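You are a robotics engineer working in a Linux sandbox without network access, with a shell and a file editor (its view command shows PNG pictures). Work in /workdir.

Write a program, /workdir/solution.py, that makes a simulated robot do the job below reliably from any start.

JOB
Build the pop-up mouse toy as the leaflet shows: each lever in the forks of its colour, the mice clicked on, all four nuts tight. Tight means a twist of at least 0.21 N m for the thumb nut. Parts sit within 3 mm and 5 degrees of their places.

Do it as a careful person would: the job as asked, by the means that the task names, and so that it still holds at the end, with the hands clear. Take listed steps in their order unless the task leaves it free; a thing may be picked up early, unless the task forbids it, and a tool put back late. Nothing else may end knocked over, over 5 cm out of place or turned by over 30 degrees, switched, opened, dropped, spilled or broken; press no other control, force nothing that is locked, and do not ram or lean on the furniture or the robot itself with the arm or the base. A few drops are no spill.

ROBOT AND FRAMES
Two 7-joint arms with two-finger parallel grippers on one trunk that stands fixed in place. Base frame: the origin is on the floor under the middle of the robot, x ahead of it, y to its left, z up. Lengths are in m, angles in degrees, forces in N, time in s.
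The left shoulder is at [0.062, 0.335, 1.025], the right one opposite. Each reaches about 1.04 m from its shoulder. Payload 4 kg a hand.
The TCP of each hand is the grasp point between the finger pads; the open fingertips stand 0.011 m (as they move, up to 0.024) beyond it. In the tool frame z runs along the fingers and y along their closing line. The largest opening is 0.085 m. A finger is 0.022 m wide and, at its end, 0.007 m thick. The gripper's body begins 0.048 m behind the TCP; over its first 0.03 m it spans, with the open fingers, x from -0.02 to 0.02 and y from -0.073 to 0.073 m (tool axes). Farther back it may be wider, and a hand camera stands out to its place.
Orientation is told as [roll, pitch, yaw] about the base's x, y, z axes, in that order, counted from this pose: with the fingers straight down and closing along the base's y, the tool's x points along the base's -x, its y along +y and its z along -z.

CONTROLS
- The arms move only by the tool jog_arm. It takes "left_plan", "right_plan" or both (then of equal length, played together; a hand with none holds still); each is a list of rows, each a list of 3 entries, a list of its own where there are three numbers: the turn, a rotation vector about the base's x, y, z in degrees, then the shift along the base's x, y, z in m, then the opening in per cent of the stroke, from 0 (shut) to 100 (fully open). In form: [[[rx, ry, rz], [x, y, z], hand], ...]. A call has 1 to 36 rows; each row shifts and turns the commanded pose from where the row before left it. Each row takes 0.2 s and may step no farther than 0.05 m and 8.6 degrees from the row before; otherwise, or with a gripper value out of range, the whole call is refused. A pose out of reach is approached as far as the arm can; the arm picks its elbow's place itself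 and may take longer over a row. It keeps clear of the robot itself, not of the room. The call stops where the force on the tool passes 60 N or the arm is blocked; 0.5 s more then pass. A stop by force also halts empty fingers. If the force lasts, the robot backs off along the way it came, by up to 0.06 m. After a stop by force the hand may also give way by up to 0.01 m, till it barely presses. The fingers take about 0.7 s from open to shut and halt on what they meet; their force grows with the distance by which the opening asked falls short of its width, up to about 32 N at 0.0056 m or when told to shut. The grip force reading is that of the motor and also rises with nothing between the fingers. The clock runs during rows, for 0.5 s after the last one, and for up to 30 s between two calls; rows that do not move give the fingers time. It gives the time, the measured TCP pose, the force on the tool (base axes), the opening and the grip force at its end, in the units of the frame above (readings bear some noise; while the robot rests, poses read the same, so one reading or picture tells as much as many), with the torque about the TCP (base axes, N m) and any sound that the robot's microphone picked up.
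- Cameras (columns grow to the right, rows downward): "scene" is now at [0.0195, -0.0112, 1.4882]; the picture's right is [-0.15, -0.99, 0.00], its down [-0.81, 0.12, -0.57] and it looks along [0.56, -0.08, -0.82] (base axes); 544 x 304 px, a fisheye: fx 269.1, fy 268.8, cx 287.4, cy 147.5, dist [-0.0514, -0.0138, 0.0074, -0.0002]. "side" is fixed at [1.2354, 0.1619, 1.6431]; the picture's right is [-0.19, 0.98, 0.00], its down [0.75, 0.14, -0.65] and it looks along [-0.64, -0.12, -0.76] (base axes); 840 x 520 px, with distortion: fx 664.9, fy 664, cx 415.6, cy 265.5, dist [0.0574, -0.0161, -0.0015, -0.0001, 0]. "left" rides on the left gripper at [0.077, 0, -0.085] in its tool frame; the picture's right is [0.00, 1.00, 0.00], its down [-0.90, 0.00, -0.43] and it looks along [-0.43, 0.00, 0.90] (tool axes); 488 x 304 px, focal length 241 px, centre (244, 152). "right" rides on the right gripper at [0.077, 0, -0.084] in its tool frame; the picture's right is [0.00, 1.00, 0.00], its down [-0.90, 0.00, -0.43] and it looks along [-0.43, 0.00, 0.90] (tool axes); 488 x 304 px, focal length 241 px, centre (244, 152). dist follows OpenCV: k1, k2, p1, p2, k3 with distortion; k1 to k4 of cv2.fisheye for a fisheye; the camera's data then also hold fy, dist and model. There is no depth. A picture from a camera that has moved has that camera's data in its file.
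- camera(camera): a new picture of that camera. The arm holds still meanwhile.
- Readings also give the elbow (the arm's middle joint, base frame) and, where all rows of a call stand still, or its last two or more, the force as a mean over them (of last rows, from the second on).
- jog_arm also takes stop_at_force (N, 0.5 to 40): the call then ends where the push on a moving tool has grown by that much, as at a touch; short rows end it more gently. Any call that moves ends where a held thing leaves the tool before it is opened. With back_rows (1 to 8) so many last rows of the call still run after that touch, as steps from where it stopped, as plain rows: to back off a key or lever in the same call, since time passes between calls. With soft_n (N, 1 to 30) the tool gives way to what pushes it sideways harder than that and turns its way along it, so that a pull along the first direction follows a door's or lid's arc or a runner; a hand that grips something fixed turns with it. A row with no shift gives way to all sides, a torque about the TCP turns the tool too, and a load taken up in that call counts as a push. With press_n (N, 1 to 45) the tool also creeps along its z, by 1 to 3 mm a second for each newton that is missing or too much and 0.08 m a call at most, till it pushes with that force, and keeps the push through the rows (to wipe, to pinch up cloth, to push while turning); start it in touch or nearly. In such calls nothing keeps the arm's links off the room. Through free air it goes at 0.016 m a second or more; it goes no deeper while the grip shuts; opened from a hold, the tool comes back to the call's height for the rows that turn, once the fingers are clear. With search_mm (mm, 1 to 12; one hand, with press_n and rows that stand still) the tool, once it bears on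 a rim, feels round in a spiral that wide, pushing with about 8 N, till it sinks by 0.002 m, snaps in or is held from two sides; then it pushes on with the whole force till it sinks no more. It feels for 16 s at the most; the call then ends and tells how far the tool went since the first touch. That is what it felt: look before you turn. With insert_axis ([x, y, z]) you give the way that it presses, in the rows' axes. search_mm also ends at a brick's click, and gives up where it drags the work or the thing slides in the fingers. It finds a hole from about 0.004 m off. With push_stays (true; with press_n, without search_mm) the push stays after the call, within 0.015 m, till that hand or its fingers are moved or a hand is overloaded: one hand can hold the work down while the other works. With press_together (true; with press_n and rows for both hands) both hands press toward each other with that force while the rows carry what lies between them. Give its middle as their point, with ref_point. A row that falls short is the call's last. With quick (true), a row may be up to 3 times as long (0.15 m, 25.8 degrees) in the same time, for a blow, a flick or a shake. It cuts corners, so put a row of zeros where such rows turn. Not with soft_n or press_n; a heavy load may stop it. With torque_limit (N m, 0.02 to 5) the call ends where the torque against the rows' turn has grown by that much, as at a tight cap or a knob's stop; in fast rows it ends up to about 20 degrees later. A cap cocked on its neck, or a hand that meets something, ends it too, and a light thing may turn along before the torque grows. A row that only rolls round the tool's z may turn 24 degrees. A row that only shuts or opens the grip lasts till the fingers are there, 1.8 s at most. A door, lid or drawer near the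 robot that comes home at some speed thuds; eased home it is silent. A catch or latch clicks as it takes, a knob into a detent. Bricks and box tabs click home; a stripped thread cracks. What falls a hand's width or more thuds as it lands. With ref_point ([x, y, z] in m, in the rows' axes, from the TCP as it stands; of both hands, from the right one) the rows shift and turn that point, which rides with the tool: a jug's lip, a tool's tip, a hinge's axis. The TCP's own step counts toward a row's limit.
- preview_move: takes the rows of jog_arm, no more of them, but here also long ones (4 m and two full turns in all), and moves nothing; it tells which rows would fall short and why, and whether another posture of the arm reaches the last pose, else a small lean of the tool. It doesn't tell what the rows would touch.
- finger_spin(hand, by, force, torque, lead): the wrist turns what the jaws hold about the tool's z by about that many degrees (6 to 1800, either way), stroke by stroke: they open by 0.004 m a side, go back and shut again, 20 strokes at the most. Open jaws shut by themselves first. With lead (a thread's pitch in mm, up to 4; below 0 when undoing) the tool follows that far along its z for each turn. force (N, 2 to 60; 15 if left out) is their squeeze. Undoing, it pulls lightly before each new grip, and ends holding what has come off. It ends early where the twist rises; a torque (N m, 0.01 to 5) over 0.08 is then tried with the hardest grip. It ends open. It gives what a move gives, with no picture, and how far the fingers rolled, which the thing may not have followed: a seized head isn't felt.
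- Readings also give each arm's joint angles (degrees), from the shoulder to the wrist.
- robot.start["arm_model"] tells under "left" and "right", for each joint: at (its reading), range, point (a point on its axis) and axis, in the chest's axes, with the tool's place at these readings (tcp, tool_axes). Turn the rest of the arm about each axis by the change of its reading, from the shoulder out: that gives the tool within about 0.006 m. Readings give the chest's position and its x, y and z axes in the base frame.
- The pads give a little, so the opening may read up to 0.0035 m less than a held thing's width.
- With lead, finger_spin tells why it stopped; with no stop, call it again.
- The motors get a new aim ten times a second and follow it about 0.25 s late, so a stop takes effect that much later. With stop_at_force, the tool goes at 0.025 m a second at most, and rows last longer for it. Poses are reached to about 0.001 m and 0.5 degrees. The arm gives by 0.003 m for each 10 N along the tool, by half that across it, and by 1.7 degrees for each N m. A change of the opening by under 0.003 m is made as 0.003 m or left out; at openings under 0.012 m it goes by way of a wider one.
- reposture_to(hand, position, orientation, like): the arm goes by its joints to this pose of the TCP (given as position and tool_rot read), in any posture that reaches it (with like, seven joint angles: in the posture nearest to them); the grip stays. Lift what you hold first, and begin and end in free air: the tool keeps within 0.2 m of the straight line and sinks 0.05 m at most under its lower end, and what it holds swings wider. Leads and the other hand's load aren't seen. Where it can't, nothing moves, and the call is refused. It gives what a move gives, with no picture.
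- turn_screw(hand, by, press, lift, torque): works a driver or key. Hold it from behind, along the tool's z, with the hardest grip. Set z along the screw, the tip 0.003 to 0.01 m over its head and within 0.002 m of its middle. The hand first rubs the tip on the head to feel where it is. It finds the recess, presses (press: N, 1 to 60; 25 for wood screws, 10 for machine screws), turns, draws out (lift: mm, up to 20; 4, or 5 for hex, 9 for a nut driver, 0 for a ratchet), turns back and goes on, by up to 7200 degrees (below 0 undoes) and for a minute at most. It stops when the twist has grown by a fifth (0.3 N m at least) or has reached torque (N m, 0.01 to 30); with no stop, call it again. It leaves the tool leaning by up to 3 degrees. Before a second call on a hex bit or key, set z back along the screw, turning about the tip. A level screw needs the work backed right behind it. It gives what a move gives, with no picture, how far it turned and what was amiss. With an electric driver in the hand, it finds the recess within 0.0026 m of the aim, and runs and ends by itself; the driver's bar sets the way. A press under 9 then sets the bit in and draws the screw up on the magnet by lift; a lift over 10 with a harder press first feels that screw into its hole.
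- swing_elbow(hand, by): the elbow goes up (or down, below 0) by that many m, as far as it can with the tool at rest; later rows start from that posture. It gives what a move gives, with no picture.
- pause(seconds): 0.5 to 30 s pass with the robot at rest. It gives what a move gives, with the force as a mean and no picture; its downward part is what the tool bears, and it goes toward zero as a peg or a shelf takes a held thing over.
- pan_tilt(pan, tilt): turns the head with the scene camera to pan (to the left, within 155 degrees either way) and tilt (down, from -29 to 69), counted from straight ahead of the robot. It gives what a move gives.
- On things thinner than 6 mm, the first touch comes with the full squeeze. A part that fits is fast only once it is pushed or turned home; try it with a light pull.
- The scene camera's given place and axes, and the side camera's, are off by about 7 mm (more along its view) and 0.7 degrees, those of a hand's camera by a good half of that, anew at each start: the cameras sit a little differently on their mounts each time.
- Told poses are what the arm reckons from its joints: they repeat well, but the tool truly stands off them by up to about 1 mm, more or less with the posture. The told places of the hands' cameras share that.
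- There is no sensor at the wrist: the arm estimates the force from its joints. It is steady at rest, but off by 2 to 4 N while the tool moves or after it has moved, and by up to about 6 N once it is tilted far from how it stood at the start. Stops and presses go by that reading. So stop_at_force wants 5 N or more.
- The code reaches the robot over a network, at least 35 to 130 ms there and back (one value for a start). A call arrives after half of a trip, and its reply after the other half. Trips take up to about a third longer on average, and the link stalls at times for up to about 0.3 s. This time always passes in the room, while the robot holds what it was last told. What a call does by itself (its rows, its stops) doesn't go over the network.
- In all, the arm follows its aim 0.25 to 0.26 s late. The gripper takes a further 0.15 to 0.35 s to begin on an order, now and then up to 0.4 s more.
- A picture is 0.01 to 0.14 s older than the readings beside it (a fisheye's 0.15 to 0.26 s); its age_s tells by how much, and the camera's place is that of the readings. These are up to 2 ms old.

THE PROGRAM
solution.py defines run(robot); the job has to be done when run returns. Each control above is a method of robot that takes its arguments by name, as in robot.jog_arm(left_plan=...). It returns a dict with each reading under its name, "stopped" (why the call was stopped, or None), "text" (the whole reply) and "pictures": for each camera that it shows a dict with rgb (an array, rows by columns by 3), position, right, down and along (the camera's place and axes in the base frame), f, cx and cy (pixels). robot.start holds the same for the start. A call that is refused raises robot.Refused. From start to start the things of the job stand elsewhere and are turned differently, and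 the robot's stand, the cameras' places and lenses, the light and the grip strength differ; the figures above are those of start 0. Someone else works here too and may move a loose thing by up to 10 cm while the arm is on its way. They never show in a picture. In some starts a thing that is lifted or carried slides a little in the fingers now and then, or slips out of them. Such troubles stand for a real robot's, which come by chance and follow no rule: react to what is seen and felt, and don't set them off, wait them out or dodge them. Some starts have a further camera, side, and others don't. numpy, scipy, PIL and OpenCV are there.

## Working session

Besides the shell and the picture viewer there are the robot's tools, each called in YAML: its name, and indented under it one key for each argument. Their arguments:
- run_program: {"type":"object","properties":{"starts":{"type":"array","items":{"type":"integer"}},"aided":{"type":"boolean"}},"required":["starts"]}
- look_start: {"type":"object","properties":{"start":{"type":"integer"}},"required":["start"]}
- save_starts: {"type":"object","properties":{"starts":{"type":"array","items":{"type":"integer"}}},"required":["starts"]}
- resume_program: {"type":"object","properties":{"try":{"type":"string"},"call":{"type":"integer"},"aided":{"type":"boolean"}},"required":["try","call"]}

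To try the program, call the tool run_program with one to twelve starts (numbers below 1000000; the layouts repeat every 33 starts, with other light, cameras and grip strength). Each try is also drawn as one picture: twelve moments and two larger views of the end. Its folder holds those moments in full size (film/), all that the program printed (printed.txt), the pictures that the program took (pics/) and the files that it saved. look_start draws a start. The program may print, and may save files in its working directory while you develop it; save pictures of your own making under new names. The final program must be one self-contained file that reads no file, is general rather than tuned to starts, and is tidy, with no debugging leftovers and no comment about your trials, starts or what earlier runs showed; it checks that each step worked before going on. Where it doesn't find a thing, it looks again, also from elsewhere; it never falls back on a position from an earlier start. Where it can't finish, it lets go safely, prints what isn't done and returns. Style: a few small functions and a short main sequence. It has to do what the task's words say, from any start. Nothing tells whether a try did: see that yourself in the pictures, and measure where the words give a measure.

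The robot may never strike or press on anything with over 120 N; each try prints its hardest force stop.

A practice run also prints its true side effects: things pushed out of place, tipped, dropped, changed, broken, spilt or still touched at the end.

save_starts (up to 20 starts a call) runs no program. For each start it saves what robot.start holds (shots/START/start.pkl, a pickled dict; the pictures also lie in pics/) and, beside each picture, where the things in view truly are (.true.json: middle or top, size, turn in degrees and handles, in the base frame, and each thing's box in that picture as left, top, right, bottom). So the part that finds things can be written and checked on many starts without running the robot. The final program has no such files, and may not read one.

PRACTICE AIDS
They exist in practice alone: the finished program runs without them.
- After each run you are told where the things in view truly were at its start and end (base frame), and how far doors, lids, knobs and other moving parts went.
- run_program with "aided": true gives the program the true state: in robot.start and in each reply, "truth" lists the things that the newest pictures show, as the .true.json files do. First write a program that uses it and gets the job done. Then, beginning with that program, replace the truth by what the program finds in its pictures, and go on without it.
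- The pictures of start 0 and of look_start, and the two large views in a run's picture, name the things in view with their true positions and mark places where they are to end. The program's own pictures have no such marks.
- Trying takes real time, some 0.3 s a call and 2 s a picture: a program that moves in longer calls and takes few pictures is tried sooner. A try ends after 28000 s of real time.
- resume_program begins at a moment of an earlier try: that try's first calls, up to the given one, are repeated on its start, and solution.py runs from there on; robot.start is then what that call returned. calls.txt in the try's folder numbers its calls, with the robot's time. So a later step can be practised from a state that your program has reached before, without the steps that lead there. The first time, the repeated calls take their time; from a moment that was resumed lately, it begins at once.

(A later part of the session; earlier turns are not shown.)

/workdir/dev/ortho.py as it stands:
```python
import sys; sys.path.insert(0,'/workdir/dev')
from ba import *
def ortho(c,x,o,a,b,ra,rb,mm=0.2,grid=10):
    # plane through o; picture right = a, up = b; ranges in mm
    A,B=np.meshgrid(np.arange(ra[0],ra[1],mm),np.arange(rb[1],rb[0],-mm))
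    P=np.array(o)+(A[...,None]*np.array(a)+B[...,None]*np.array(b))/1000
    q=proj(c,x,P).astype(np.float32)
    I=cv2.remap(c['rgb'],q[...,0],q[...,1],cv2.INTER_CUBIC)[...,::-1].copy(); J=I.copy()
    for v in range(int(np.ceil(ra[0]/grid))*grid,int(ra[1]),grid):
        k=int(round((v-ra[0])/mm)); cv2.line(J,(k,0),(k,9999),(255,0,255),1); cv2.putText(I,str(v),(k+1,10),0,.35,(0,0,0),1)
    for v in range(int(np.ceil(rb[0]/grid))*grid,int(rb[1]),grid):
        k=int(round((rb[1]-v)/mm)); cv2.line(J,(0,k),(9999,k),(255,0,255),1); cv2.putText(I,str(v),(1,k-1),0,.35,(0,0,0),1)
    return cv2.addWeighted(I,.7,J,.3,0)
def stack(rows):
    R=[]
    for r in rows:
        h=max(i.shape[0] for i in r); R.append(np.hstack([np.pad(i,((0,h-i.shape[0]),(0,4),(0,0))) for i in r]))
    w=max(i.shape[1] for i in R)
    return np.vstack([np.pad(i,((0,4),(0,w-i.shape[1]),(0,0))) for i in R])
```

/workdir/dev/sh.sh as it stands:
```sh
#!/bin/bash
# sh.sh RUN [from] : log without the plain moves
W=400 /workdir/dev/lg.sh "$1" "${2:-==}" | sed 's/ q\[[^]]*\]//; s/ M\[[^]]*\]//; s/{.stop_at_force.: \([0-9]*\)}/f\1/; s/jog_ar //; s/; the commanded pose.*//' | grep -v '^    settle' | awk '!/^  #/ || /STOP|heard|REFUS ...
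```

```bash
cd /workdir && cat dev/rec.py dev/lib.py dev/lg.sh dev/q7.py dev/q8.py; ls runs/016_start133 runs/016_start133/film; ls shots | head -50; cat runs/016_start133/printed.txt | tail -20
```

```text
from lib import *
import lib
KINDS={k.name:k for k in [BASE,*LEVERS,MOUSE,SPACER,BOARD,NUT,RACK,TRAY,LEAFLET]}
SEATS={s.name:s for st in STEPS for s in st}
class R: start=pickle.load(open('/workdir/shots/0/start.pkl','rb'))
def rundir(r): return glob.glob(f'/workdir/runs/{r}')[0] if '_' in r else glob.glob(f'/workdir/runs/{int(r):03d}_*')[0]
def restore(st):
    b=Bench(R)
    for n,T,seat in st['things']:
        t=Thing(KINDS[n],T)
        if t.kind is LEAFLET: t.shape=LEAFLET_ROOM; b.leaflet.append(t)
        elif t.kind in(RACK,TRAY): b.trays.append(t)
        elif t.kind is BASE: b.base=t
        elif seat: b.seated[SEATS[seat]]=t
        else: b.loose.append(t)
    for a,(fix,gains,aim,opening,_) in zip(b.arms,st['arms']): a.fix,a.gains,a.aim,a.opening=fix,gains,aim,opening
    b.slide=st['slide']; b.clutter=cKDTree(np.zeros((1,3))); return b
class Run:
    def __init__(s,r):
        s.dir=rundir(r); s.rec,s.states=pickle.load(open(s.dir+'/rec.pkl','rb'))
        s.pics={e[1]:e for e in s.rec if e[0]=='pic'}; s.looks={e[1]:e for e in s.rec if e[0]=='look'}
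    def picture(s,call):
        fs=sorted(glob.glob(f'{s.dir}/pics/*.png'),key=lambda f:int(os.path.basename(f).split('_')[0]))[-len(s.pics):]; f=fs[sorted(s.pics).index(call)]; return dict(s.pics[call][2],rgb=cv2.imread(f)[...,::-1].copy())
    def look(s,call):
        _,_,side,tool,gap,snap,held,hold=s.looks[call]; b=restore(snap); arm=b.arms[side=='right']
        rot=Rotation.from_matrix((tool@pose(y=180))[:3,:3]).as_euler('xyz',degrees=True)
        arm.reading={f'{side}_position':tool[:3,3],f'{side}_tool_rot':rot,f'{side}_finger_gap':gap/1000}
        if held is not None: arm.held,arm.hold=b.things[held],hold
        return b,arm,arm.view(s.picture(call),tool)
    def truth(s,call): return s.pics[call][3] or []
if __name__=='__main__':
    # rec.py out run call... : overlays of the things as believed before each look
    r=Run(sys.argv[2]); ims=[]
    for c in map(int,sys.argv[3:]):
        b,arm,v=r.look(c); z=float(os.environ.get('Z',1.3))
        I=cv2.resize(v.rgb[...,::-1].astype(np.uint8),None,fx=z,fy=z,interpolation=cv2.INTER_CUBIC)
        if not os.environ.get('RAW'):
          for t in b.things:
            if t.kind in(RACK,TRAY,LEAFLET): continue
            P,n=v.outline(t.shape,t.pose,b.screens(t,v)); q=v.project(P); way,w=v.nearest_edges(q,n,1.5) if len(q) else (np.zeros(0),np.zeros(0))
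            for p,o in zip((q+.5)*z,(abs(way)<.8)&(w>.3)): cv2.circle(I,(int(p[0]),int(p[1])),0,(0,255,0) if o else (255,0,255),-1)
        cv2.putText(I,str(c),(3,14),0,.5,(0,0,255),1); ims.append(I)
    n=int(os.environ.get('C',2))
    while len(ims)%n and len(ims)>1: ims.append(np.zeros_like(ims[0]))
    cv2.imwrite(sys.argv[1],np.vstack([np.hstack(ims[i:i+n]) for i in range(0,len(ims),n)]))
import sys,pickle,glob,time,json,os
sys.path.insert(0,'/workdir/dev')
for _f in sorted(glob.glob('/workdir/src/[a-z]_*.py')): exec(compile(open(_f).read(),_f,'exec'))
np.set_printoptions(suppress=True,linewidth=200,precision=2)
from tab import truth
from ortho import stack
SURV=[100,101,104,107,110,119,122,123,125,128,129,131]
def toolof(c): T=np.eye(4); T[:3,:3]=c['tR']; T[:3,3]=c['tp']; return T
def survey_views(s):
    S,st=pickle.load(open(f'/workdir/runs/008_start{s}/shots.pkl','rb')); V=[]; F={}
    for a in('left','right'):
        P=[c for c in S if c['arm']==a]; F[a]=calibrate(P,[toolof(c) for c in P])
        for c in P: v=View(c,camera_frame(c)@F[a][0],F[a][1],toolof(c),85); v.arm=a; V.append(v)
    return V,F
def six(T): return np.r_[T[:3,3]*1000,Rotation.from_matrix(T[:3,:3]).as_euler('xyz',degrees=True)]
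def draw(view,items,z=3,pad=8,box_=None):
    qs=[];cs=[]
    for shape,T in items:
        P,n=view.outline(shape,T); q=view.project(P); way,w=view.nearest_edges(q,n,1.5); qs.append(q); cs.append((abs(way)<.8)&(w>.3))
    q=np.vstack(qs); ok=np.concatenate(cs)
    if not len(q): return np.zeros((10,10,3),np.uint8)
    lo=np.maximum(q.min(0)-pad,0).astype(int); hi=(q.max(0)+pad).astype(int)
    if box_: lo,hi=np.array(box_[:2]),np.array(box_[2:])
    I=cv2.resize(view.rgb[lo[1]:hi[1],lo[0]:hi[0],::-1].astype(np.uint8),None,fx=z,fy=z,interpolation=cv2.INTER_CUBIC)
    for p,o in zip((q-lo+.5)*z,ok): cv2.circle(I,(int(p[0]),int(p[1])),1 if z>2 else 0,(0,255,0) if o else (255,0,255),-1)
    return I
def tname(kind): return {'base':'toy base','mouse':'mouse head','spacer':'wooden spacer','board':'cheese board','nut':'thumb nut'}.get(kind.name,kind.name.replace('lever','paddle lever') if kind in LEVERS else None)
def tmatch(kind,p,tr):
    c=[t for t in tr if t['name']==tname(kind)]
    if not c: return None,9
    t=min(c,key=lambda t:norm(np.array(t['centre'])[:2]-p[:2])); return t,norm(np.array(t['centre'])[:2]-p[:2])
def tilt(T): return angle(T[:3,2],UP)
#!/bin/bash
# lg.sh RUN [from-pattern] : short log
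f=$(ls -d /workdir/runs/$1* | head -1)/log.txt
sed -n "/${2:-==}/,\$p" $f | grep -v '^  File\|^    [a-z~^ ]*[(~^:]' | sed 's/left joints allow.*\]//; s/right joints allow.*\]//' | cut -c1-${W:-230}
from lib import *
for s in map(int,sys.argv[1:]):
    t0=time.time(); V,F=survey_views(s); tr=truth(s%33); M=Map(V,(.34,-.7),(1.02,.7)); known=[]; o=[]
    for kind,n in [(LEAFLET,1),(RACK,1),(TRAY,1),(BASE,1),(BOARD,1),*[(k,1) for k in LEVERS],(NUT,4),(SPACER,4),(MOUSE,4)]:
        f=M.find(kind,n,known); known+=f
        if kind is LEAFLET and f: f[0].shape=LEAFLET_ROOM
        e=[]
        for th in f:
            t,d=tmatch(kind,th.middle,tr)
            e.append(f"{th.score:.2f}"+('' if not t or (d>.025 and kind is NUT) else (f"!{d*1000:.0f}mm" if d>.004 else '')+(f"!t{tilt(th.pose):.0f}/{t['tilt']}" if min(abs(tilt(th.pose)-t['tilt']),abs(180-tilt(th.pose)-t['tilt']) if kind is SPACER else 99)>5 else '')))
        o.append(kind.name[:3]+' '+' '.join(e)+(' MISSING' if len(f)<n else ''))
    cl=M.clutter(known)
    pickle.dump(([(t.kind.name,t.pose,t.score) for t in known],cl),open(f'/workdir/dev/world{s}.pkl','wb'))
    print(s,'|'.join(o),len(cl),f'{time.time()-t0:.0f}s',flush=True)
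# offline: plans for surveyed worlds
from lib import *
KINDS={k.name:k for k in [BASE,*LEVERS,MOUSE,SPACER,BOARD,NUT,RACK,TRAY,LEAFLET]}
class R: start=pickle.load(open('/workdir/shots/0/start.pkl','rb'))
def world(s):
    b=Bench(R); th,cl=pickle.load(open(f'/workdir/dev/world{s}.pkl','rb')); th=[Thing(KINDS[n],T,sc) for n,T,sc in th]
    b.leaflet=[t for t in th if t.kind is LEAFLET]
    for l in b.leaflet: l.shape=LEAFLET_ROOM
    b.trays=[t for t in th if t.kind in(RACK,TRAY)]; b.base=[t for t in th if t.kind is BASE][0]; b.loose=[t for t in th if t.kind not in(RACK,TRAY,BASE,LEAFLET)]; b.clutter=cKDTree(cl)
    for a in b.arms: a.aim=a.home
    return b
def desc(T): return f"({T[0,3]:.2f},{T[1,3]:.2f} l{angle(T[:3,2],-UP):.0f})"
import lib
def why(b,p):
    kind=p.kind; ob=b.obstacles(p); st=stances(p); tools=np.array([a for a,_ in st])[:,None]@kind.tools; out=[]
    for arm in b.arms:
        e=arm.effort(tools); ok=np.argwhere(np.isfinite(e)&(angle(tools[...,:3,2],-UP)<56))
        cl=np.array([b.clearance(tools[i,j],kind.holds[j].width+6,ob) for i,j in ok])
        o=f"{arm.side} reach {len(ok)} clear {(cl>.0015).sum()} max {cl.max(initial=-1)*1000:.1f}"
        if len(ok):
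            i,j=ok[cl.argmax()]; T=tools[i,j]; so=hand_solid(kind.holds[j].width+6); c=moved(T,so.corners)
            o+=f" hold{j} floor {(c[:,2]-b.floor(c)).min()*1000:.1f} "+str([(t.kind.name,round(d*1000,1)) for t in b.things if t is not p for d in [so.distance(moved(inv(T),t.cloud)).min()] if d<.004])
        out.append(o)
    return f"{kind.name} {six(p.pose).round(0)} tilt {tilt(p.pose):.0f} head {heading(p.pose[:3,2]):.0f} {out} stops {len(b.stops(p,[pose()]))} base {six(b.base.pose).round(0)}"
def fake_take(bench,part,goals=None,lean=60):
    t0=time.time()
    try: m=bench.plan(part,goals,lean)
    except Mishap:
        OUT.append('\n   '+why(bench,part)); raise
    ob=bench.obstacles(part)
    OUT.append(f"{part.kind.name[:3]}{m.arm.side[0].upper()}{"*"*int(any(h.rough and np.allclose(a@h.pose,m.pick,atol=1e-5) for h in part.kind.holds for a,_ in stances(part)))}{desc(m.pick)}c{bench.clearance(m.pick,m.width+6,ob)*1000:.0f}>{'' if m.final and goals else desc(m.put)}l{angle(m.put[:3,2],-UP):.0f}c{bench.clearance(m.put,m.width+6,ob)*1000:.0f}"+(f"[{time.time()-t0:.0f}s]" if time.time()-t0>3 else ''))
    m.arm.held,m.arm.hold=part,inv(m.held)@m.pick; return m
def fake_down(bench,arm,target,T):
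    p=arm.held; real=T@inv(arm.hold); p.pose=target if tilt(target)<30 else p.kind.resting(real,np.r_[moved(real,p.shape.middle)[:2],bench.floor(real[:3,3])]); arm.held=None
def fake_draw(bench):
    bench.plan(bench.base,[shifted(bench.base.pose,bench.slide)]); bench.set_base(shifted(bench.base.pose,bench.slide)); OUT.append(f'DRAW{bench.slide[0]:.3f}->{bench.base.pose[0,3]:.3f}'); bench.slide=np.zeros(3)
lib.take,lib.set_down,lib.draw_base=fake_take,fake_down,fake_draw
if __name__=='__main__':
  for s in map(int,sys.argv[1:]):
    b=world(s); OUT=[]; t0=time.time()
    try:
        make_room(b)
        for step in STEPS:
            for seat in step:
                part=min([p for p in b.loose if p.kind is seat.kind],key=lambda part: norm(part.middle - moved(b.base.pose, seat.pose[:3, 3])))
                for _ in range(4):
                    m=fake_take(b,part,seat_poses(b,seat),seat.lean)
                    if m.final: break
                    fake_down(b,m.arm,m.target,m.put)
                part.pose=m.target if seat.kind is not BOARD else shifted(m.target,-UP*.008); m.arm.held=None; b.loose.remove(part); b.seated[seat]=part
    except Mishap as e: OUT.append('FAIL '+str(e))
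    print(s,len(OUT),f'{time.time()-t0:.0f}s',' '.join(OUT) if os.environ.get('V') else ' '.join(OUT[-2:]),flush=True)
runs/016_start133:
calls.txt
film
film.png
log.txt
pics
printed.txt
rec.pkl
solution.py

runs/016_start133/film:
00_0s.png
01_48s.png
02_106s.png
03_159s.png
04_226s.png
05_281s.png
06_420s.png
07_519s.png
08_728s.png
09_1062s.png
10_1182s.png
11_1342s.png
0
1
10
11
12
13
14
15
16
17
18
19
2
20
21
22
23
24
25
26
27
28
29
3
30
31
32
4
5
6
7
8
9
Starting over from the last good step: the green lever is not where it was.
Starting over from the last good step: the fingers missed the mouse.
Starting over from the last good step: no way to move the mouse.
Starting over from the last good step: no way to move the mouse.
Starting over from the last good step: no way to move the mouse.
Starting over from the last good step: no way to move the mouse.
Starting over from the last good step: no way to move the mouse.
Starting over from the last good step: no way to move the mouse.
Starting over from the last good step: no way to move the mouse.
Starting over from the last good step: no way to move the mouse.
Not fitted: mouse on the red lever, mouse on the green lever, mouse on the blue lever, mouse on the white lever, rear left spacer, rear right spacer, front left spacer, front right spacer, cheese board, rear left nut, rear right nut, front left nut, front right nut
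```

View /workdir/start0/pics/000_side.png

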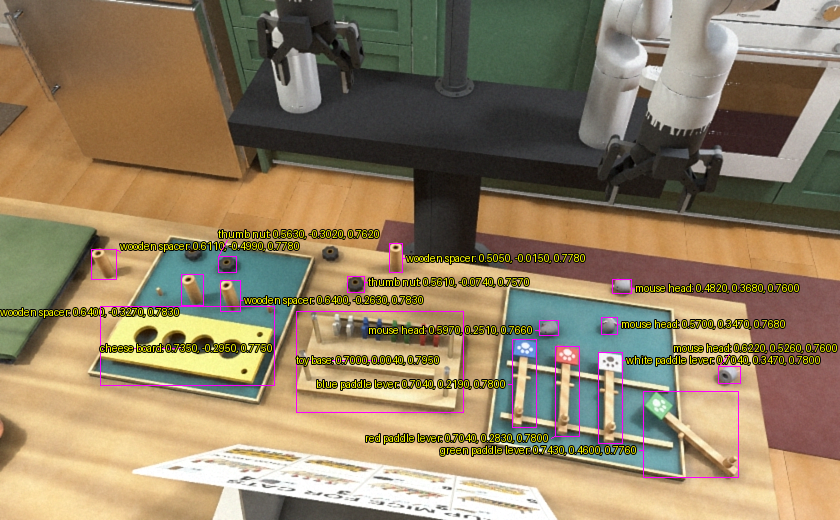

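```bash
cd /workdir && for s in 132 133 134 135 136 137; do echo "#### $s"; cat runs/016_start$s/printed.txt | cut -c1-150 | uniq -c | head -14; grep -c . runs/016_start$s/log.txt; grep '^==\|^!!\|^END' runs/016_start$s/log.txt | cut -c1-110 | awk '{printf "%s; ", $0}' | sed 's/(state at call //g; s/== //g; s/Mishap //g' | cut -c1-1800; echo; done
```

```text
#### 132
      7 Starting over from the last good step: the fingers met something beside the base.
      1 Starting over from the last good step: stopped in row 6 (right hand): the held thing left the tool; the commanded pose is now the measured one.
      2 Starting over from the last good step: the base or a tray is not to be seen.
      1 Not fitted: rear right nut, front left nut, front right nut
1156
survey; make_room 44, t70); !! grip: the fingers met something beside the base; !! draw_base: the fingers met something beside the base; !! make_room: the fingers met something beside the base; survey; make_room 103, t190); !! grip: the fingers met something beside the base; !! draw_base: the fingers met something beside the base; !! make_room: the fingers met something beside the base; survey; make_room 152, t290); !! grip: the fingers met something beside the base; !! draw_base: the fingers met something beside the base; !! make_room: the fingers met something beside the base; survey; make_room 201, t390); !! grip: the fingers met something beside the base; !! draw_base: the fingers met something beside the base; !! make_room: the fingers met something beside the base; survey; make_room 250, t490); !! grip: the fingers met something beside the base; !! draw_base: the fingers met something beside the base; !! make_room: the fingers met something beside the base; survey; make_room 299, t591); !! grip: the fingers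 met something beside the base; !! draw_base: the fingers met something beside the base; !! make_room: the fingers met something beside the base; survey; make_room 348, t691); !! grip: the fingers met something beside the base; !! draw_base: the fingers met something beside the base; !! make_room: the fingers met something beside the base; survey; make_room 397, t797); red lever 408, t850); green lever 424, t878); blue lever 440, t906); white lever 456, t932); mouse on the red lever 472, t960); mouse on the green lever 502, t1025); mouse on the blue lever 524, t1067); mouse on the white lever 568, t1160); rear left spacer 617, t1275); rear right spacer 633, t1313); front left spacer 649, t1349); front right spacer 664, t1381); cheese board 679, t1413); rear left

#### 133
      1 Starting over from the last good step: the green lever is not where it was.
      1 Starting over from the last good step: the fingers missed the mouse.
      8 Starting over from the last good step: no way to move the mouse.
      1 Not fitted: mouse on the red lever, mouse on the green lever, mouse on the blue lever, mouse on the white lever, rear left spacer, rear right spacer, 
705
survey; make_room 44, t70); red lever 96, t222); green lever 116, t252); !! see_part: the green lever is not where it was; !! take: the green lever is not where it was; !! build: the green lever is not where it was; survey; make_room 162, t323); green lever 162, t323); blue lever 190, t410); white lever 206, t438); mouse on the red lever 222, t467); !! grip: the fingers missed the mouse; !! take: the fingers missed the mouse; !! build: the fingers missed the mouse; survey; make_room 272, t549); mouse on the red lever 272, t549); !! plan: no way to move the mouse; !! take: no way to move the mouse; !! build: no way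 to move the mouse; survey; make_room 360, t759); !! plan: no way to move the mouse; !! take: no way to move the mouse; !! make_room: no way to move the mouse; survey; make_room 404, t850); !! plan: no way to move the mouse; !! take: no way to move the mouse; !! make_room: no way to move the mouse; survey; make_room 448, t941); !! plan: no way to move the mouse; !! take: no way to move the mouse; !! make_room: no way to move the mouse; survey; make_room 492, t1031); !! plan: no way to move the mouse; !! take: no way to move the mouse; !! make_room: no way to move the mouse; survey; make_room 536, t1122); !! plan: no way to move the mouse; !! take: no way to move the mouse; !! make_room: no way to move the mouse; survey; make_room 580, t1212); !! plan: no way to move the mouse; !! take: no way to move the mouse; !! make_room: no way to move the mouse; survey; make_room 624, t1303); !! plan: no way to move the mouse; !! take: no way to move the mouse; !! make_room: no way to move the mouse; END t1342 calls 630 pics 213 cpu 855; 

#### 134
      1 Starting over from the last good step: stopped in row 6 (left hand): the held thing left the tool; the commanded pose is now the measured one.
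      9 Starting over from the last good step: no white lever is to be seen.
      1 Not fitted: white lever, mouse on the red lever, mouse on the green lever, mouse on the blue lever, mouse on the white lever, rear left spacer, rear r
450
survey; make_room 44, t70); red lever 44, t70); green lever 60, t126); !! line_up: stopped in row 6 (left hand): the held thing left the tool; the commanded pose is now the m; !! build: stopped in row 6 (left hand): the held thing left the tool; the commanded pose is now the mea; survey; make_room 111, t200); green lever 111, t200); blue lever 127, t256); white lever 143, t282); !! build: no white lever is to be seen; survey; make_room 187, t343); white lever 187, t343); !! build: no white lever is to be seen; survey; make_room 231, t432); white lever 231, t432); !! build: no white lever is to be seen; survey; make_room 275, t521); white lever 275, t521); !! build: no white lever is to be seen; survey; make_room 319, t611); white lever 319, t611); !! build: no white lever is to be seen; survey; make_room 363, t700); white lever 363, t700); !! build: no white lever is to be seen; survey; make_room 407, t789); white lever 407, t789); !! build: no white lever is to be seen; survey; make_room 451, t879); white lever 451, t879); !! build: no white lever is to be seen; survey; make_room 495, t968); white lever 495, t968); !! build: no white lever is to be seen; END t1008 calls 501 pics 193 cpu 890; 

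#### 135
      5 Starting over from the last good step: the fingers missed the mouse.
      5 Starting over from the last good step: no way to move the mouse.
      1 Not fitted: mouse on the white lever, rear left spacer, rear right spacer, front left spacer, front right spacer, cheese board, rear left nut, rear ri
775
survey; make_room 44, t69); red lever 54, t118); green lever 71, t148); blue lever 87, t180); white lever 103, t211); mouse on the red lever 119, t239); mouse on the green lever 149, t312); mouse on the blue lever 191, t402); mouse on the white lever 211, t441); !! grip: the fingers missed the mouse; !! take: the fingers missed the mouse; !! build: the fingers missed the mouse; survey; make_room 261, t520); mouse on the white lever 261, t520); !! grip: the fingers missed the mouse; !! take: the fingers missed the mouse; !! build: the fingers missed the mouse; survey; make_room 314, t642); mouse on the white lever 314, t642); !! grip: the fingers missed the mouse; !! take: the fingers missed the mouse; !! build: the fingers missed the mouse; survey; make_room 364, t758); mouse on the white lever 364, t758); !! grip: the fingers missed the mouse; !! take: the fingers missed the mouse; !! build: the fingers missed the mouse; survey; make_room 414, t874); mouse on the white lever 414, t874); !! grip: the fingers missed the mouse; !! take: the fingers missed the mouse; !! build: the fingers missed the mouse; survey; make_room 464, t984); mouse on the white lever 464, t984); !! plan: no way to move the mouse; !! take: no way to move the mouse; !! build: no way to move the mouse; survey; make_room 510, t1083); mouse on the white lever 510, t1083); !! plan: no way to move the mouse; !! take: no way to move the mouse; !! build: no way to move the mouse; survey; make_room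 556, t1181); mouse on the white lever 556, t1181); !! plan: no way to move the mouse; !! take: no way to move the mouse; !! build: no way to move the mouse; survey; make_room 600, t1270); mouse on the white lever 600, t1270); !! plan: no way to move the mouse; !! take: no way to move the mouse; !! build: no way 

#### 136
      1 Starting over from the last good step: stopped in row 2 (left hand): the held thing left the tool; the commanded pose is now the measured one.
      1 Starting over from the last good step: the mouse on the white lever does not sit right.
      1 Starting over from the last good step: the fingers missed the mouse.
      2 Starting over from the last good step: no mouse is to be seen.
      1 Starting over from the last good step: the mouse is not where it was.
      1 Starting over from the last good step: the mouse on the white lever is not to be seen in its place.
      3 Starting over from the last good step: no mouse is to be seen.
      1 Not fitted: mouse on the white lever, rear left spacer, rear right spacer, front left spacer, front right spacer, cheese board, rear left nut, rear ri
1065
survey; make_room 44, t73); red lever 54, t125); green lever 71, t156); blue lever 87, t185); white lever 103, t212); mouse on the red lever 119, t242); mouse on the green lever 149, t297); mouse on the blue lever 211, t453); mouse on the white lever 258, t545); !! set_down: stopped in row 2 (left hand): the held thing left the tool; the commanded pose is now the ; !! build: stopped in row 2 (left hand): the held thing left the tool; the commanded pose is now the mea; survey; make_room 309, t628); mouse on the white lever 309, t628); !! build: the mouse on the white lever does not sit right; survey; make_room 448, t936); mouse on the white lever 459, t989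); !! grip: the fingers missed the mouse; !! take: the fingers missed the mouse; !! build: the fingers missed the mouse; survey; make_room 509, t1064); mouse on the white lever 509, t1064); !! build: no mouse is to be seen; survey; make_room 553, t1155); mouse on the white lever 553, t1155); !! build: no mouse is to be seen; survey; make_room 597, t1247); mouse on the white lever 597, t1247); !! see_part: the mouse is not where it was; !! take: the mouse is not where it was; !! build: the mouse is not where it was; survey; make_room 651, t1376); mouse on the white lever 651, t1376); !! inspect: the mouse on the white lever is not to be seen in its place; !! build: the mouse on the white lever is not to be seen in its place; survey; make_room 722, t1516); mouse on the white lever 722, t1516); !! build: no mouse is to be seen; survey; make_room 766, t1608); mouse on the white lever 766, t1608); !! build: no mouse is to be seen; survey; make_room 810, t1699); mouse on the white lever 810, t1699); !! build: no mouse is to be seen; END t1738 calls 816 pics 244 cpu 778; 

#### 137
      1 Starting over from the last good step: the nut is not where it was.
      1 Starting over from the last good step: the mouse is not where it was.
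      1 Starting over from the last good step: no way to move the mouse.
      3 Starting over from the last good step: the base has moved.
      1 Starting over from the last good step: the spacer is not where it was.
      3 Starting over from the last good step: no way to move the spacer.
      1 Not fitted: rear right spacer, front left spacer, front right spacer, cheese board, rear left nut, rear right nut, front left nut, front right nut
977
survey; make_room 44, t72); !! see_part: the nut is not where it was; !! take: the nut is not where it was; !! make_room: the nut is not where it was; survey; make_room 90, t169); red lever 100, t221); green lever 117, t253); blue lever 133, t281); white lever 149, t308); mouse on the red lever 166, t337); mouse on the green lever 206, t427); !! see_part: the mouse is not where it was; !! take: the mouse is not where it was; !! build: the mouse is not where it was; survey; make_room 253, t502); !! plan: no way to move the mouse; !! take: no way to move the mouse; !! make_room: no way to move the mouse; survey; make_room 297, t594); mouse on the green lever 297, t594); mouse on the blue lever 340, t703); mouse on the white lever 382, t794); rear left spacer 424, t887); rear right spacer 442, t922); !! see_base: the base has moved; !! inspect: the base has moved; !! build: the base has moved; survey; make_room 504, t1023); rear right spacer 504, t1023); !! see_base: the base has moved; !! line_up: the base has moved; !! build: the base has moved; survey; make_room 560, t1140); rear right spacer 560, t1140); !! see_base: the base has moved; !! line_up: the base has moved; !! build: the base has moved; survey; make_room 616, t1258); !! see_part: the spacer is not where it was; !! take: the spacer is not where it was; !! make_room: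 the spacer is not where it was; survey; make_room 662, t1358); !! plan: no way to move the spacer; !! take: no way to move the spacer; !! make_room: no way to move the spacer; survey; make_room 706, t1449); !! plan: no way to move the spacer; !! take: no way to move the spacer; !! make_room: no way to move the spacer; survey; make_room 750, t1541); !! plan: no way to move the spacer; !! take: no way to move the spacer; !! make_room: no way to move
```

```bash
cd /workdir && A=1 W=170 dev/sh.sh 016_start132 '== mouse on the red' | head -90
```

```text
== mouse on the red lever (state at call 472, t960)
- take
plan 1.5s mouse left w22 pick [602.0 242.4 780.4 180.0 40.0 -59.1] lean 40 put [587.1 -204.0 780.5 180.0 -40.0 -0.0] lean 40 final True
  #473 t966 l 13  p[601.7 242.4 830.3] r[-0.2 -40.1 121.3] F[1.1 1.4 -0.8] g85.1  
see_part mouse [590.1 257.5 768.0 -103.1 14.6 -153.6] d[-0.1 -4.6 3.4][17.2 0.9 -1.8] err[0.7 -1.0 -0.0] yaw-132.6 tilt 102.6/103
plan 1.3s mouse left w22 pick [601.3 237.8 781.1 180.0 40.0 -60.3] lean 40 put [587.1 -204.0 780.5 180.0 -40.0 -0.0] lean 40 final True
- grip
  #475 t970 l 4  p[601.4 237.6 830.2] r[-0.2 -40.0 120.0] F[1.2 0.9 -0.7] g36.7  
  #476 t971 l 2  p[601.2 237.7 806.1] r[-0.2 -40.1 120.0] F[0.9 0.8 0.0] g36.7  
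  #477 t973 l 8 f7 p[601.0 238.5 781.2] r[-0.2 -40.1 120.0] F[0.4 -0.1 1.0] g36.7  
  #478 t974 l 3  p[602.0 238.3 782.2] r[0.0 -39.9 119.5] F[0.7 0.6 1.9] g21.3  
- set_down
  #479 t979 l 21  p[587.2 -204.1 813.7] r[0.0 40.0 179.9] F[0.2 -0.8 0.1] g21.3  
  #480 t982 l 12 f6 p[586.6 -204.3 785.0] r[0.0 40.1 179.9] F[0.2 -0.7 3.0] g21.3  
- let_go
  #481 t984 l 3  p[587.2 -204.2 783.7] r[0.0 40.0 179.9] F[0.2 -1.2 0.7] g36.0  
  #482 t985 l 4  p[587.3 -203.9 819.3] r[0.1 40.1 179.9] F[0.7 -1.3 -0.1] g36.0  
- take
plan 0.6s mouse right w22 pick [596.5 -204.0 782.2 180.0 -10.0 -0.0] lean 10 put [672.1 74.5 826.7 179.8 -10.0 3.3] lean 10 final True
  #483 t991 l 24  p[399.4 560.2 1000.2] r[0.0 -0.2 -154.9] F[0.7 -0.4 -0.5] g36.0  
  #484 t995 r 14  p[595.8 -203.8 831.9] r[0.1 9.9 179.8] F[-1.1 1.3 -2.4] g84.7  
see_part mouse [592.8 -206.0 755.1 -0.1 0.0 -75.8] d[-7.2 -2.0 0.0][-0.0 0.1 -75.8] err[-1.2 -0.0 0.7] yaw0.2 tilt 0.1/0
plan 0.5s mouse right w22 pick [589.8 -204.3 782.2 180.0 -9.9 -30.8] lean 10 put [673.3 72.1 826.7 179.9 -9.8 48.3] lean 10 final True
- grip
  #486 t998 r 7  p[590.5 -204.1 832.2] r[-0.2 10.0 149.1] F[-0.6 -0.3 -1.3] g36.4  
  #487 t999 r 2  p[590.0 -204.8 807.0] r[-0.2 10.0 149.2] F[0.1 0.2 -0.4] g36.4  
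  #488 t1001 r 8 f7 p[589.9 -203.9 782.3] r[-0.2 10.0 149.1] F[-0.2 0.0 -1.0] g36.4  
  #489 t1003 r 3  p[589.9 -204.4 782.0] r[0.2 9.9 149.2] F[-0.8 0.6 -0.8] g22.0  
- line_up
  #490 t1007 r 16  p[673.2 72.0 886.7] r[0.2 9.7 -131.8] F[-2.0 0.8 -1.5] g22.0  
see_held [675.4 74.4 860.0 -0.3 0.3 2.9] d[-0.0 -0.1 0.5][0.1 0.2 -0.2] score 0.68 err[-0.5 -0.6 -0.3] yaw-0.1 tilt 0.4/0
see_base [657.1 2.9 750.2 -0.3 0.2 3.2] d[-0.2 -1.1 1.4][-0.1 0.2 -0.1] err[-0.8 -0.8 0.2] yaw0.2 tilt 0.3/0
see_mounted red lever [0.3 0.0 -0.0 -0.0 0.0 0.1] err[-0.2 -0.8 0.0] yaw0.3 tilt 0.3/0
  #492 t1009 r 4  p[673.7 71.3 849.5] r[0.2 9.7 -131.4] F[-0.5 0.6 -1.2] g22.0  
see_held [675.8 73.9 823.1 -0.3 0.4 3.5] d[-0.1 0.2 0.2][-0.0 0.1 0.2] score 0.67 err[-0.1 -1.1 0.7] yaw-0.5 tilt 0.5/0
see_base [657.2 3.3 750.5 -0.2 0.2 3.3] d[0.2 0.4 0.2][0.0 0.0 0.1] err[-0.6 -0.5 0.5] yaw0.3 tilt 0.3/0
see_mounted red lever [0.2 -0.1 -0.0 -0.0 0.0 0.2] err[-0.3 -0.6 0.3] yaw0.5 tilt 0.3/0
- lower
  #494 t1010 r 2  p[673.3 71.4 841.6] r[0.2 9.7 -131.4] F[-0.4 0.3 -0.5] g22.0  
  #495 t1013 r 12 f6 p[673.3 71.5 834.9] r[0.3 9.8 -131.4] F[-0.7 -0.3 -0.3] g22.0 STOP row 10 (right hand) touch 
over mouse [-0.1 0.3 7.4]
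- click_home
  #496 t1014 r 1  p[673.2 71.6 834.9] r[0.2 9.9 -131.3] F[-0.3 0.1 -1.3] g22.0  
over mouse [-0.2 0.4 7.4]
  #497 t1016 r 12 f14 p[673.5 71.9 832.9] r[0.3 10.2 -131.3] F[-4.7 -1.8 10.3] g22.0  
over mouse [0.1 0.7 5.4]
  #498 t1019 r 12 f18 p[674.0 73.5 826.3] r[0.4 10.6 -131.3] F[-5.7 -1.6 13.6] g22.0  heard: snap
- let_go
  #499 t1021 r 3  p[674.9 73.3 825.8] r[0.3 10.6 -131.3] F[-1.8 0.2 -1.4] g36.0  
  #500 t1023 r 4  p[673.3 71.2 848.0] r[0.3 10.0 -131.3] F[-0.7 0.1 -0.8] g36.0  
  #501 t1025 r 4  p[673.0 71.4 872.5] r[0.3 10.0 -131.3] F[-1.0 -0.9 -1.8] g85.1  
see_base [657.1 3.0 750.3 -0.3 0.2 3.2] d[-0.1 -0.3 -0.1][-0.0 0.0 -0.1] err[-0.7 -0.7 0.3] yaw0.2 tilt 0.3/0
misfit mouse on the red lever [0.1 0.9 1.1 -2.4 2.5 -0.1] across 0.7 up 1.1 turn 3.5 fast True err[0.0 -1.0 0.6] yaw0.1 tilt 3.8/3
see_mounted mouse on the red lever [0.4 0.8 -0.0 -0.0 0.0 -0.6] err[-0.3 -1.6 -0.4] yaw-0.3 tilt 0.3/3
inspect mouse on the red lever True
== mouse on the green lever (state at call 502, t1025)
- take
plan 0.6s mouse left w22 pick [570.0 347.1 782.2 -179.4 0.3 14.5] lean 1 put [678.3 27.5 827.6 179.8 0.3 18.2] lean 0 final True
  #503 t1031 r 21  p[399.6 -560.2 999.4] r[-0.2 -0.1 155.1] F[-0.3 0.5 -0.6] g85.1  
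  #504 t1034 l 11  p[569.6 346.5 831.3] r[-0.6 -0.4 -165.5] F[1.7 0.2 -0.2] g85.1  
see_part mouse [569.6 346.8 755.1 0.1 0.0 -119.0] d[-0.1 -0.5 -0.6][-0.7 0.1 -118.5] err[-0.4 -0.2 0.7] yaw-119.0 tilt 0.1/0
plan 0.8s mouse left w22 pick [569.6 346.8 781.6 -180.0 -0.1 -59.0] lean 0 put [678.3 27.5 827.6 -180.0 0.3 63.2] lean 0 final True
  #506 t1039 l 13  p[569.1 347.3 831.4] r[-0.3 -0.2 121.1] F[0.8 -1.1 0.3] g85.1  
see_part mouse [569.7 347.8 755.1 -0.0 -0.0 0.1] d[0.1 1.0 -0.0][-0.1 0.1 119.2] err[-0.3 0.8 0.7] yaw0.1 tilt 0.0/0
plan 0.4s mouse left w22 pick [569.7 347.8 781.6 -180.0 -0.0 -59.9] lean 0 put [678.3 27.5 827.6 179.7 -0.1 -56.8] lean 0 final True
- grip
  #508 t1042 l 4  p[569.4 347.8 831.3] r[0.3 0.0 119.9] F[1.1 -0.4 0.2] g36.0  
  #509 t1043 l 2  p[569.9 348.0 806.6] r[0.3 0.0 119.9] F[0.7 -1.2 0.6] g36.0  
  #510 t1045 l 8 f7 p[569.7 347.4 781.9] r[-0.1 0.3 120.3] F[0.1 -0.5 1.0] g36.0  
  #511 t1046 l 3  p[569.6 347.5 782.0] r[-0.1 0.3 120.3] F[0.1 -0.5 0.9] g21.7  
- line_up
  #512 t1050 l 14  p[678.2 27.7 886.4] r[0.0 0.0 123.0] F[1.4 -0.1 0.1] g21.7  
see_held [678.3 27.8 859.7 -0.1 0.3 7.1] d[0.1 0.1 -0.2][-0.1 0.3 4.1] score 0.58 err[-0.7 0.9 0.3] yaw0.1 tilt 0.3/0
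see_base [657.7 4.8 749.4 0.0 -0.0 3.4] d[0.6 1.7 -0.9][0.3 -0.2 0.2] err[-0.3 0.7 -0.6] yaw0.4 tilt 0.0/0
see_mounted green lever [0.3 0.1 -0.0 0.0 -0.0 -0.1] err[-0.4 0.8 -0.6] yaw0.3 tilt 0.0/0
  #514 t1052 l 4  p[678.6 29.2 849.4] r[0.0 -0.1 119.3] F[0.8 -0.4 0.8] g21.7  
see_held [678.4 29.4 822.8 0.0 0.2 3.5] d[-0.2 -0.0 0.1][0.1 -0.1 0.1] score 0.57 err[-0.5 0.4 0.4] yaw-0.5 tilt 0.2/0
see_base [657.7 4.6 749.3 -0.1 0.0 3.4] d[0.0 -0.1 -0.1][-0.1 0.0 0.0] err[-0.3 0.7 -0.7] yaw0.4 tilt 0.1/0
see_mounted green lever [0.2 0.2 -0.0 -0.0 -0.0 -0.2] err[-0.4 0.8 -0.7] yaw0.1 tilt 0.1/0
- lower
  #516 t1053 l 2  p[678.6 28.6 840.9] r[0.0 -0.1 119.3] F[1.3 -0.3 1.0] g21.7  
  #517 t1056 l 10 f6 p[678.6 28.7 833.1] r[-0.3 0.0 118.9] F[1.0 0.0 0.7] g21.7 STOP row 10 (left hand) touch 
over mouse [-0.0 -0.1 6.2]
- click_home
  #518 t1056 l 1  p[678.6 28.5 833.2] r[-0.3 0.1 118.9] F[1.0 0.0 0.4] g21.7  
over mouse [-0.0 -0.3 6.3]
  #519 t1059 l 12 f14 p[678.8 27.8 831.8] r[-0.4 0.2 119.0] F[-2.6 1.7 11.7] g21.7  
over mouse [0.2 -1.0 4.9]
  #520 t1062 l 12 f18 p[679.0 26.6 827.3] r[-0.5 0.7 118.9] F[-3.7 1.1 18.6] g21.7  heard: snap
- let_go
```

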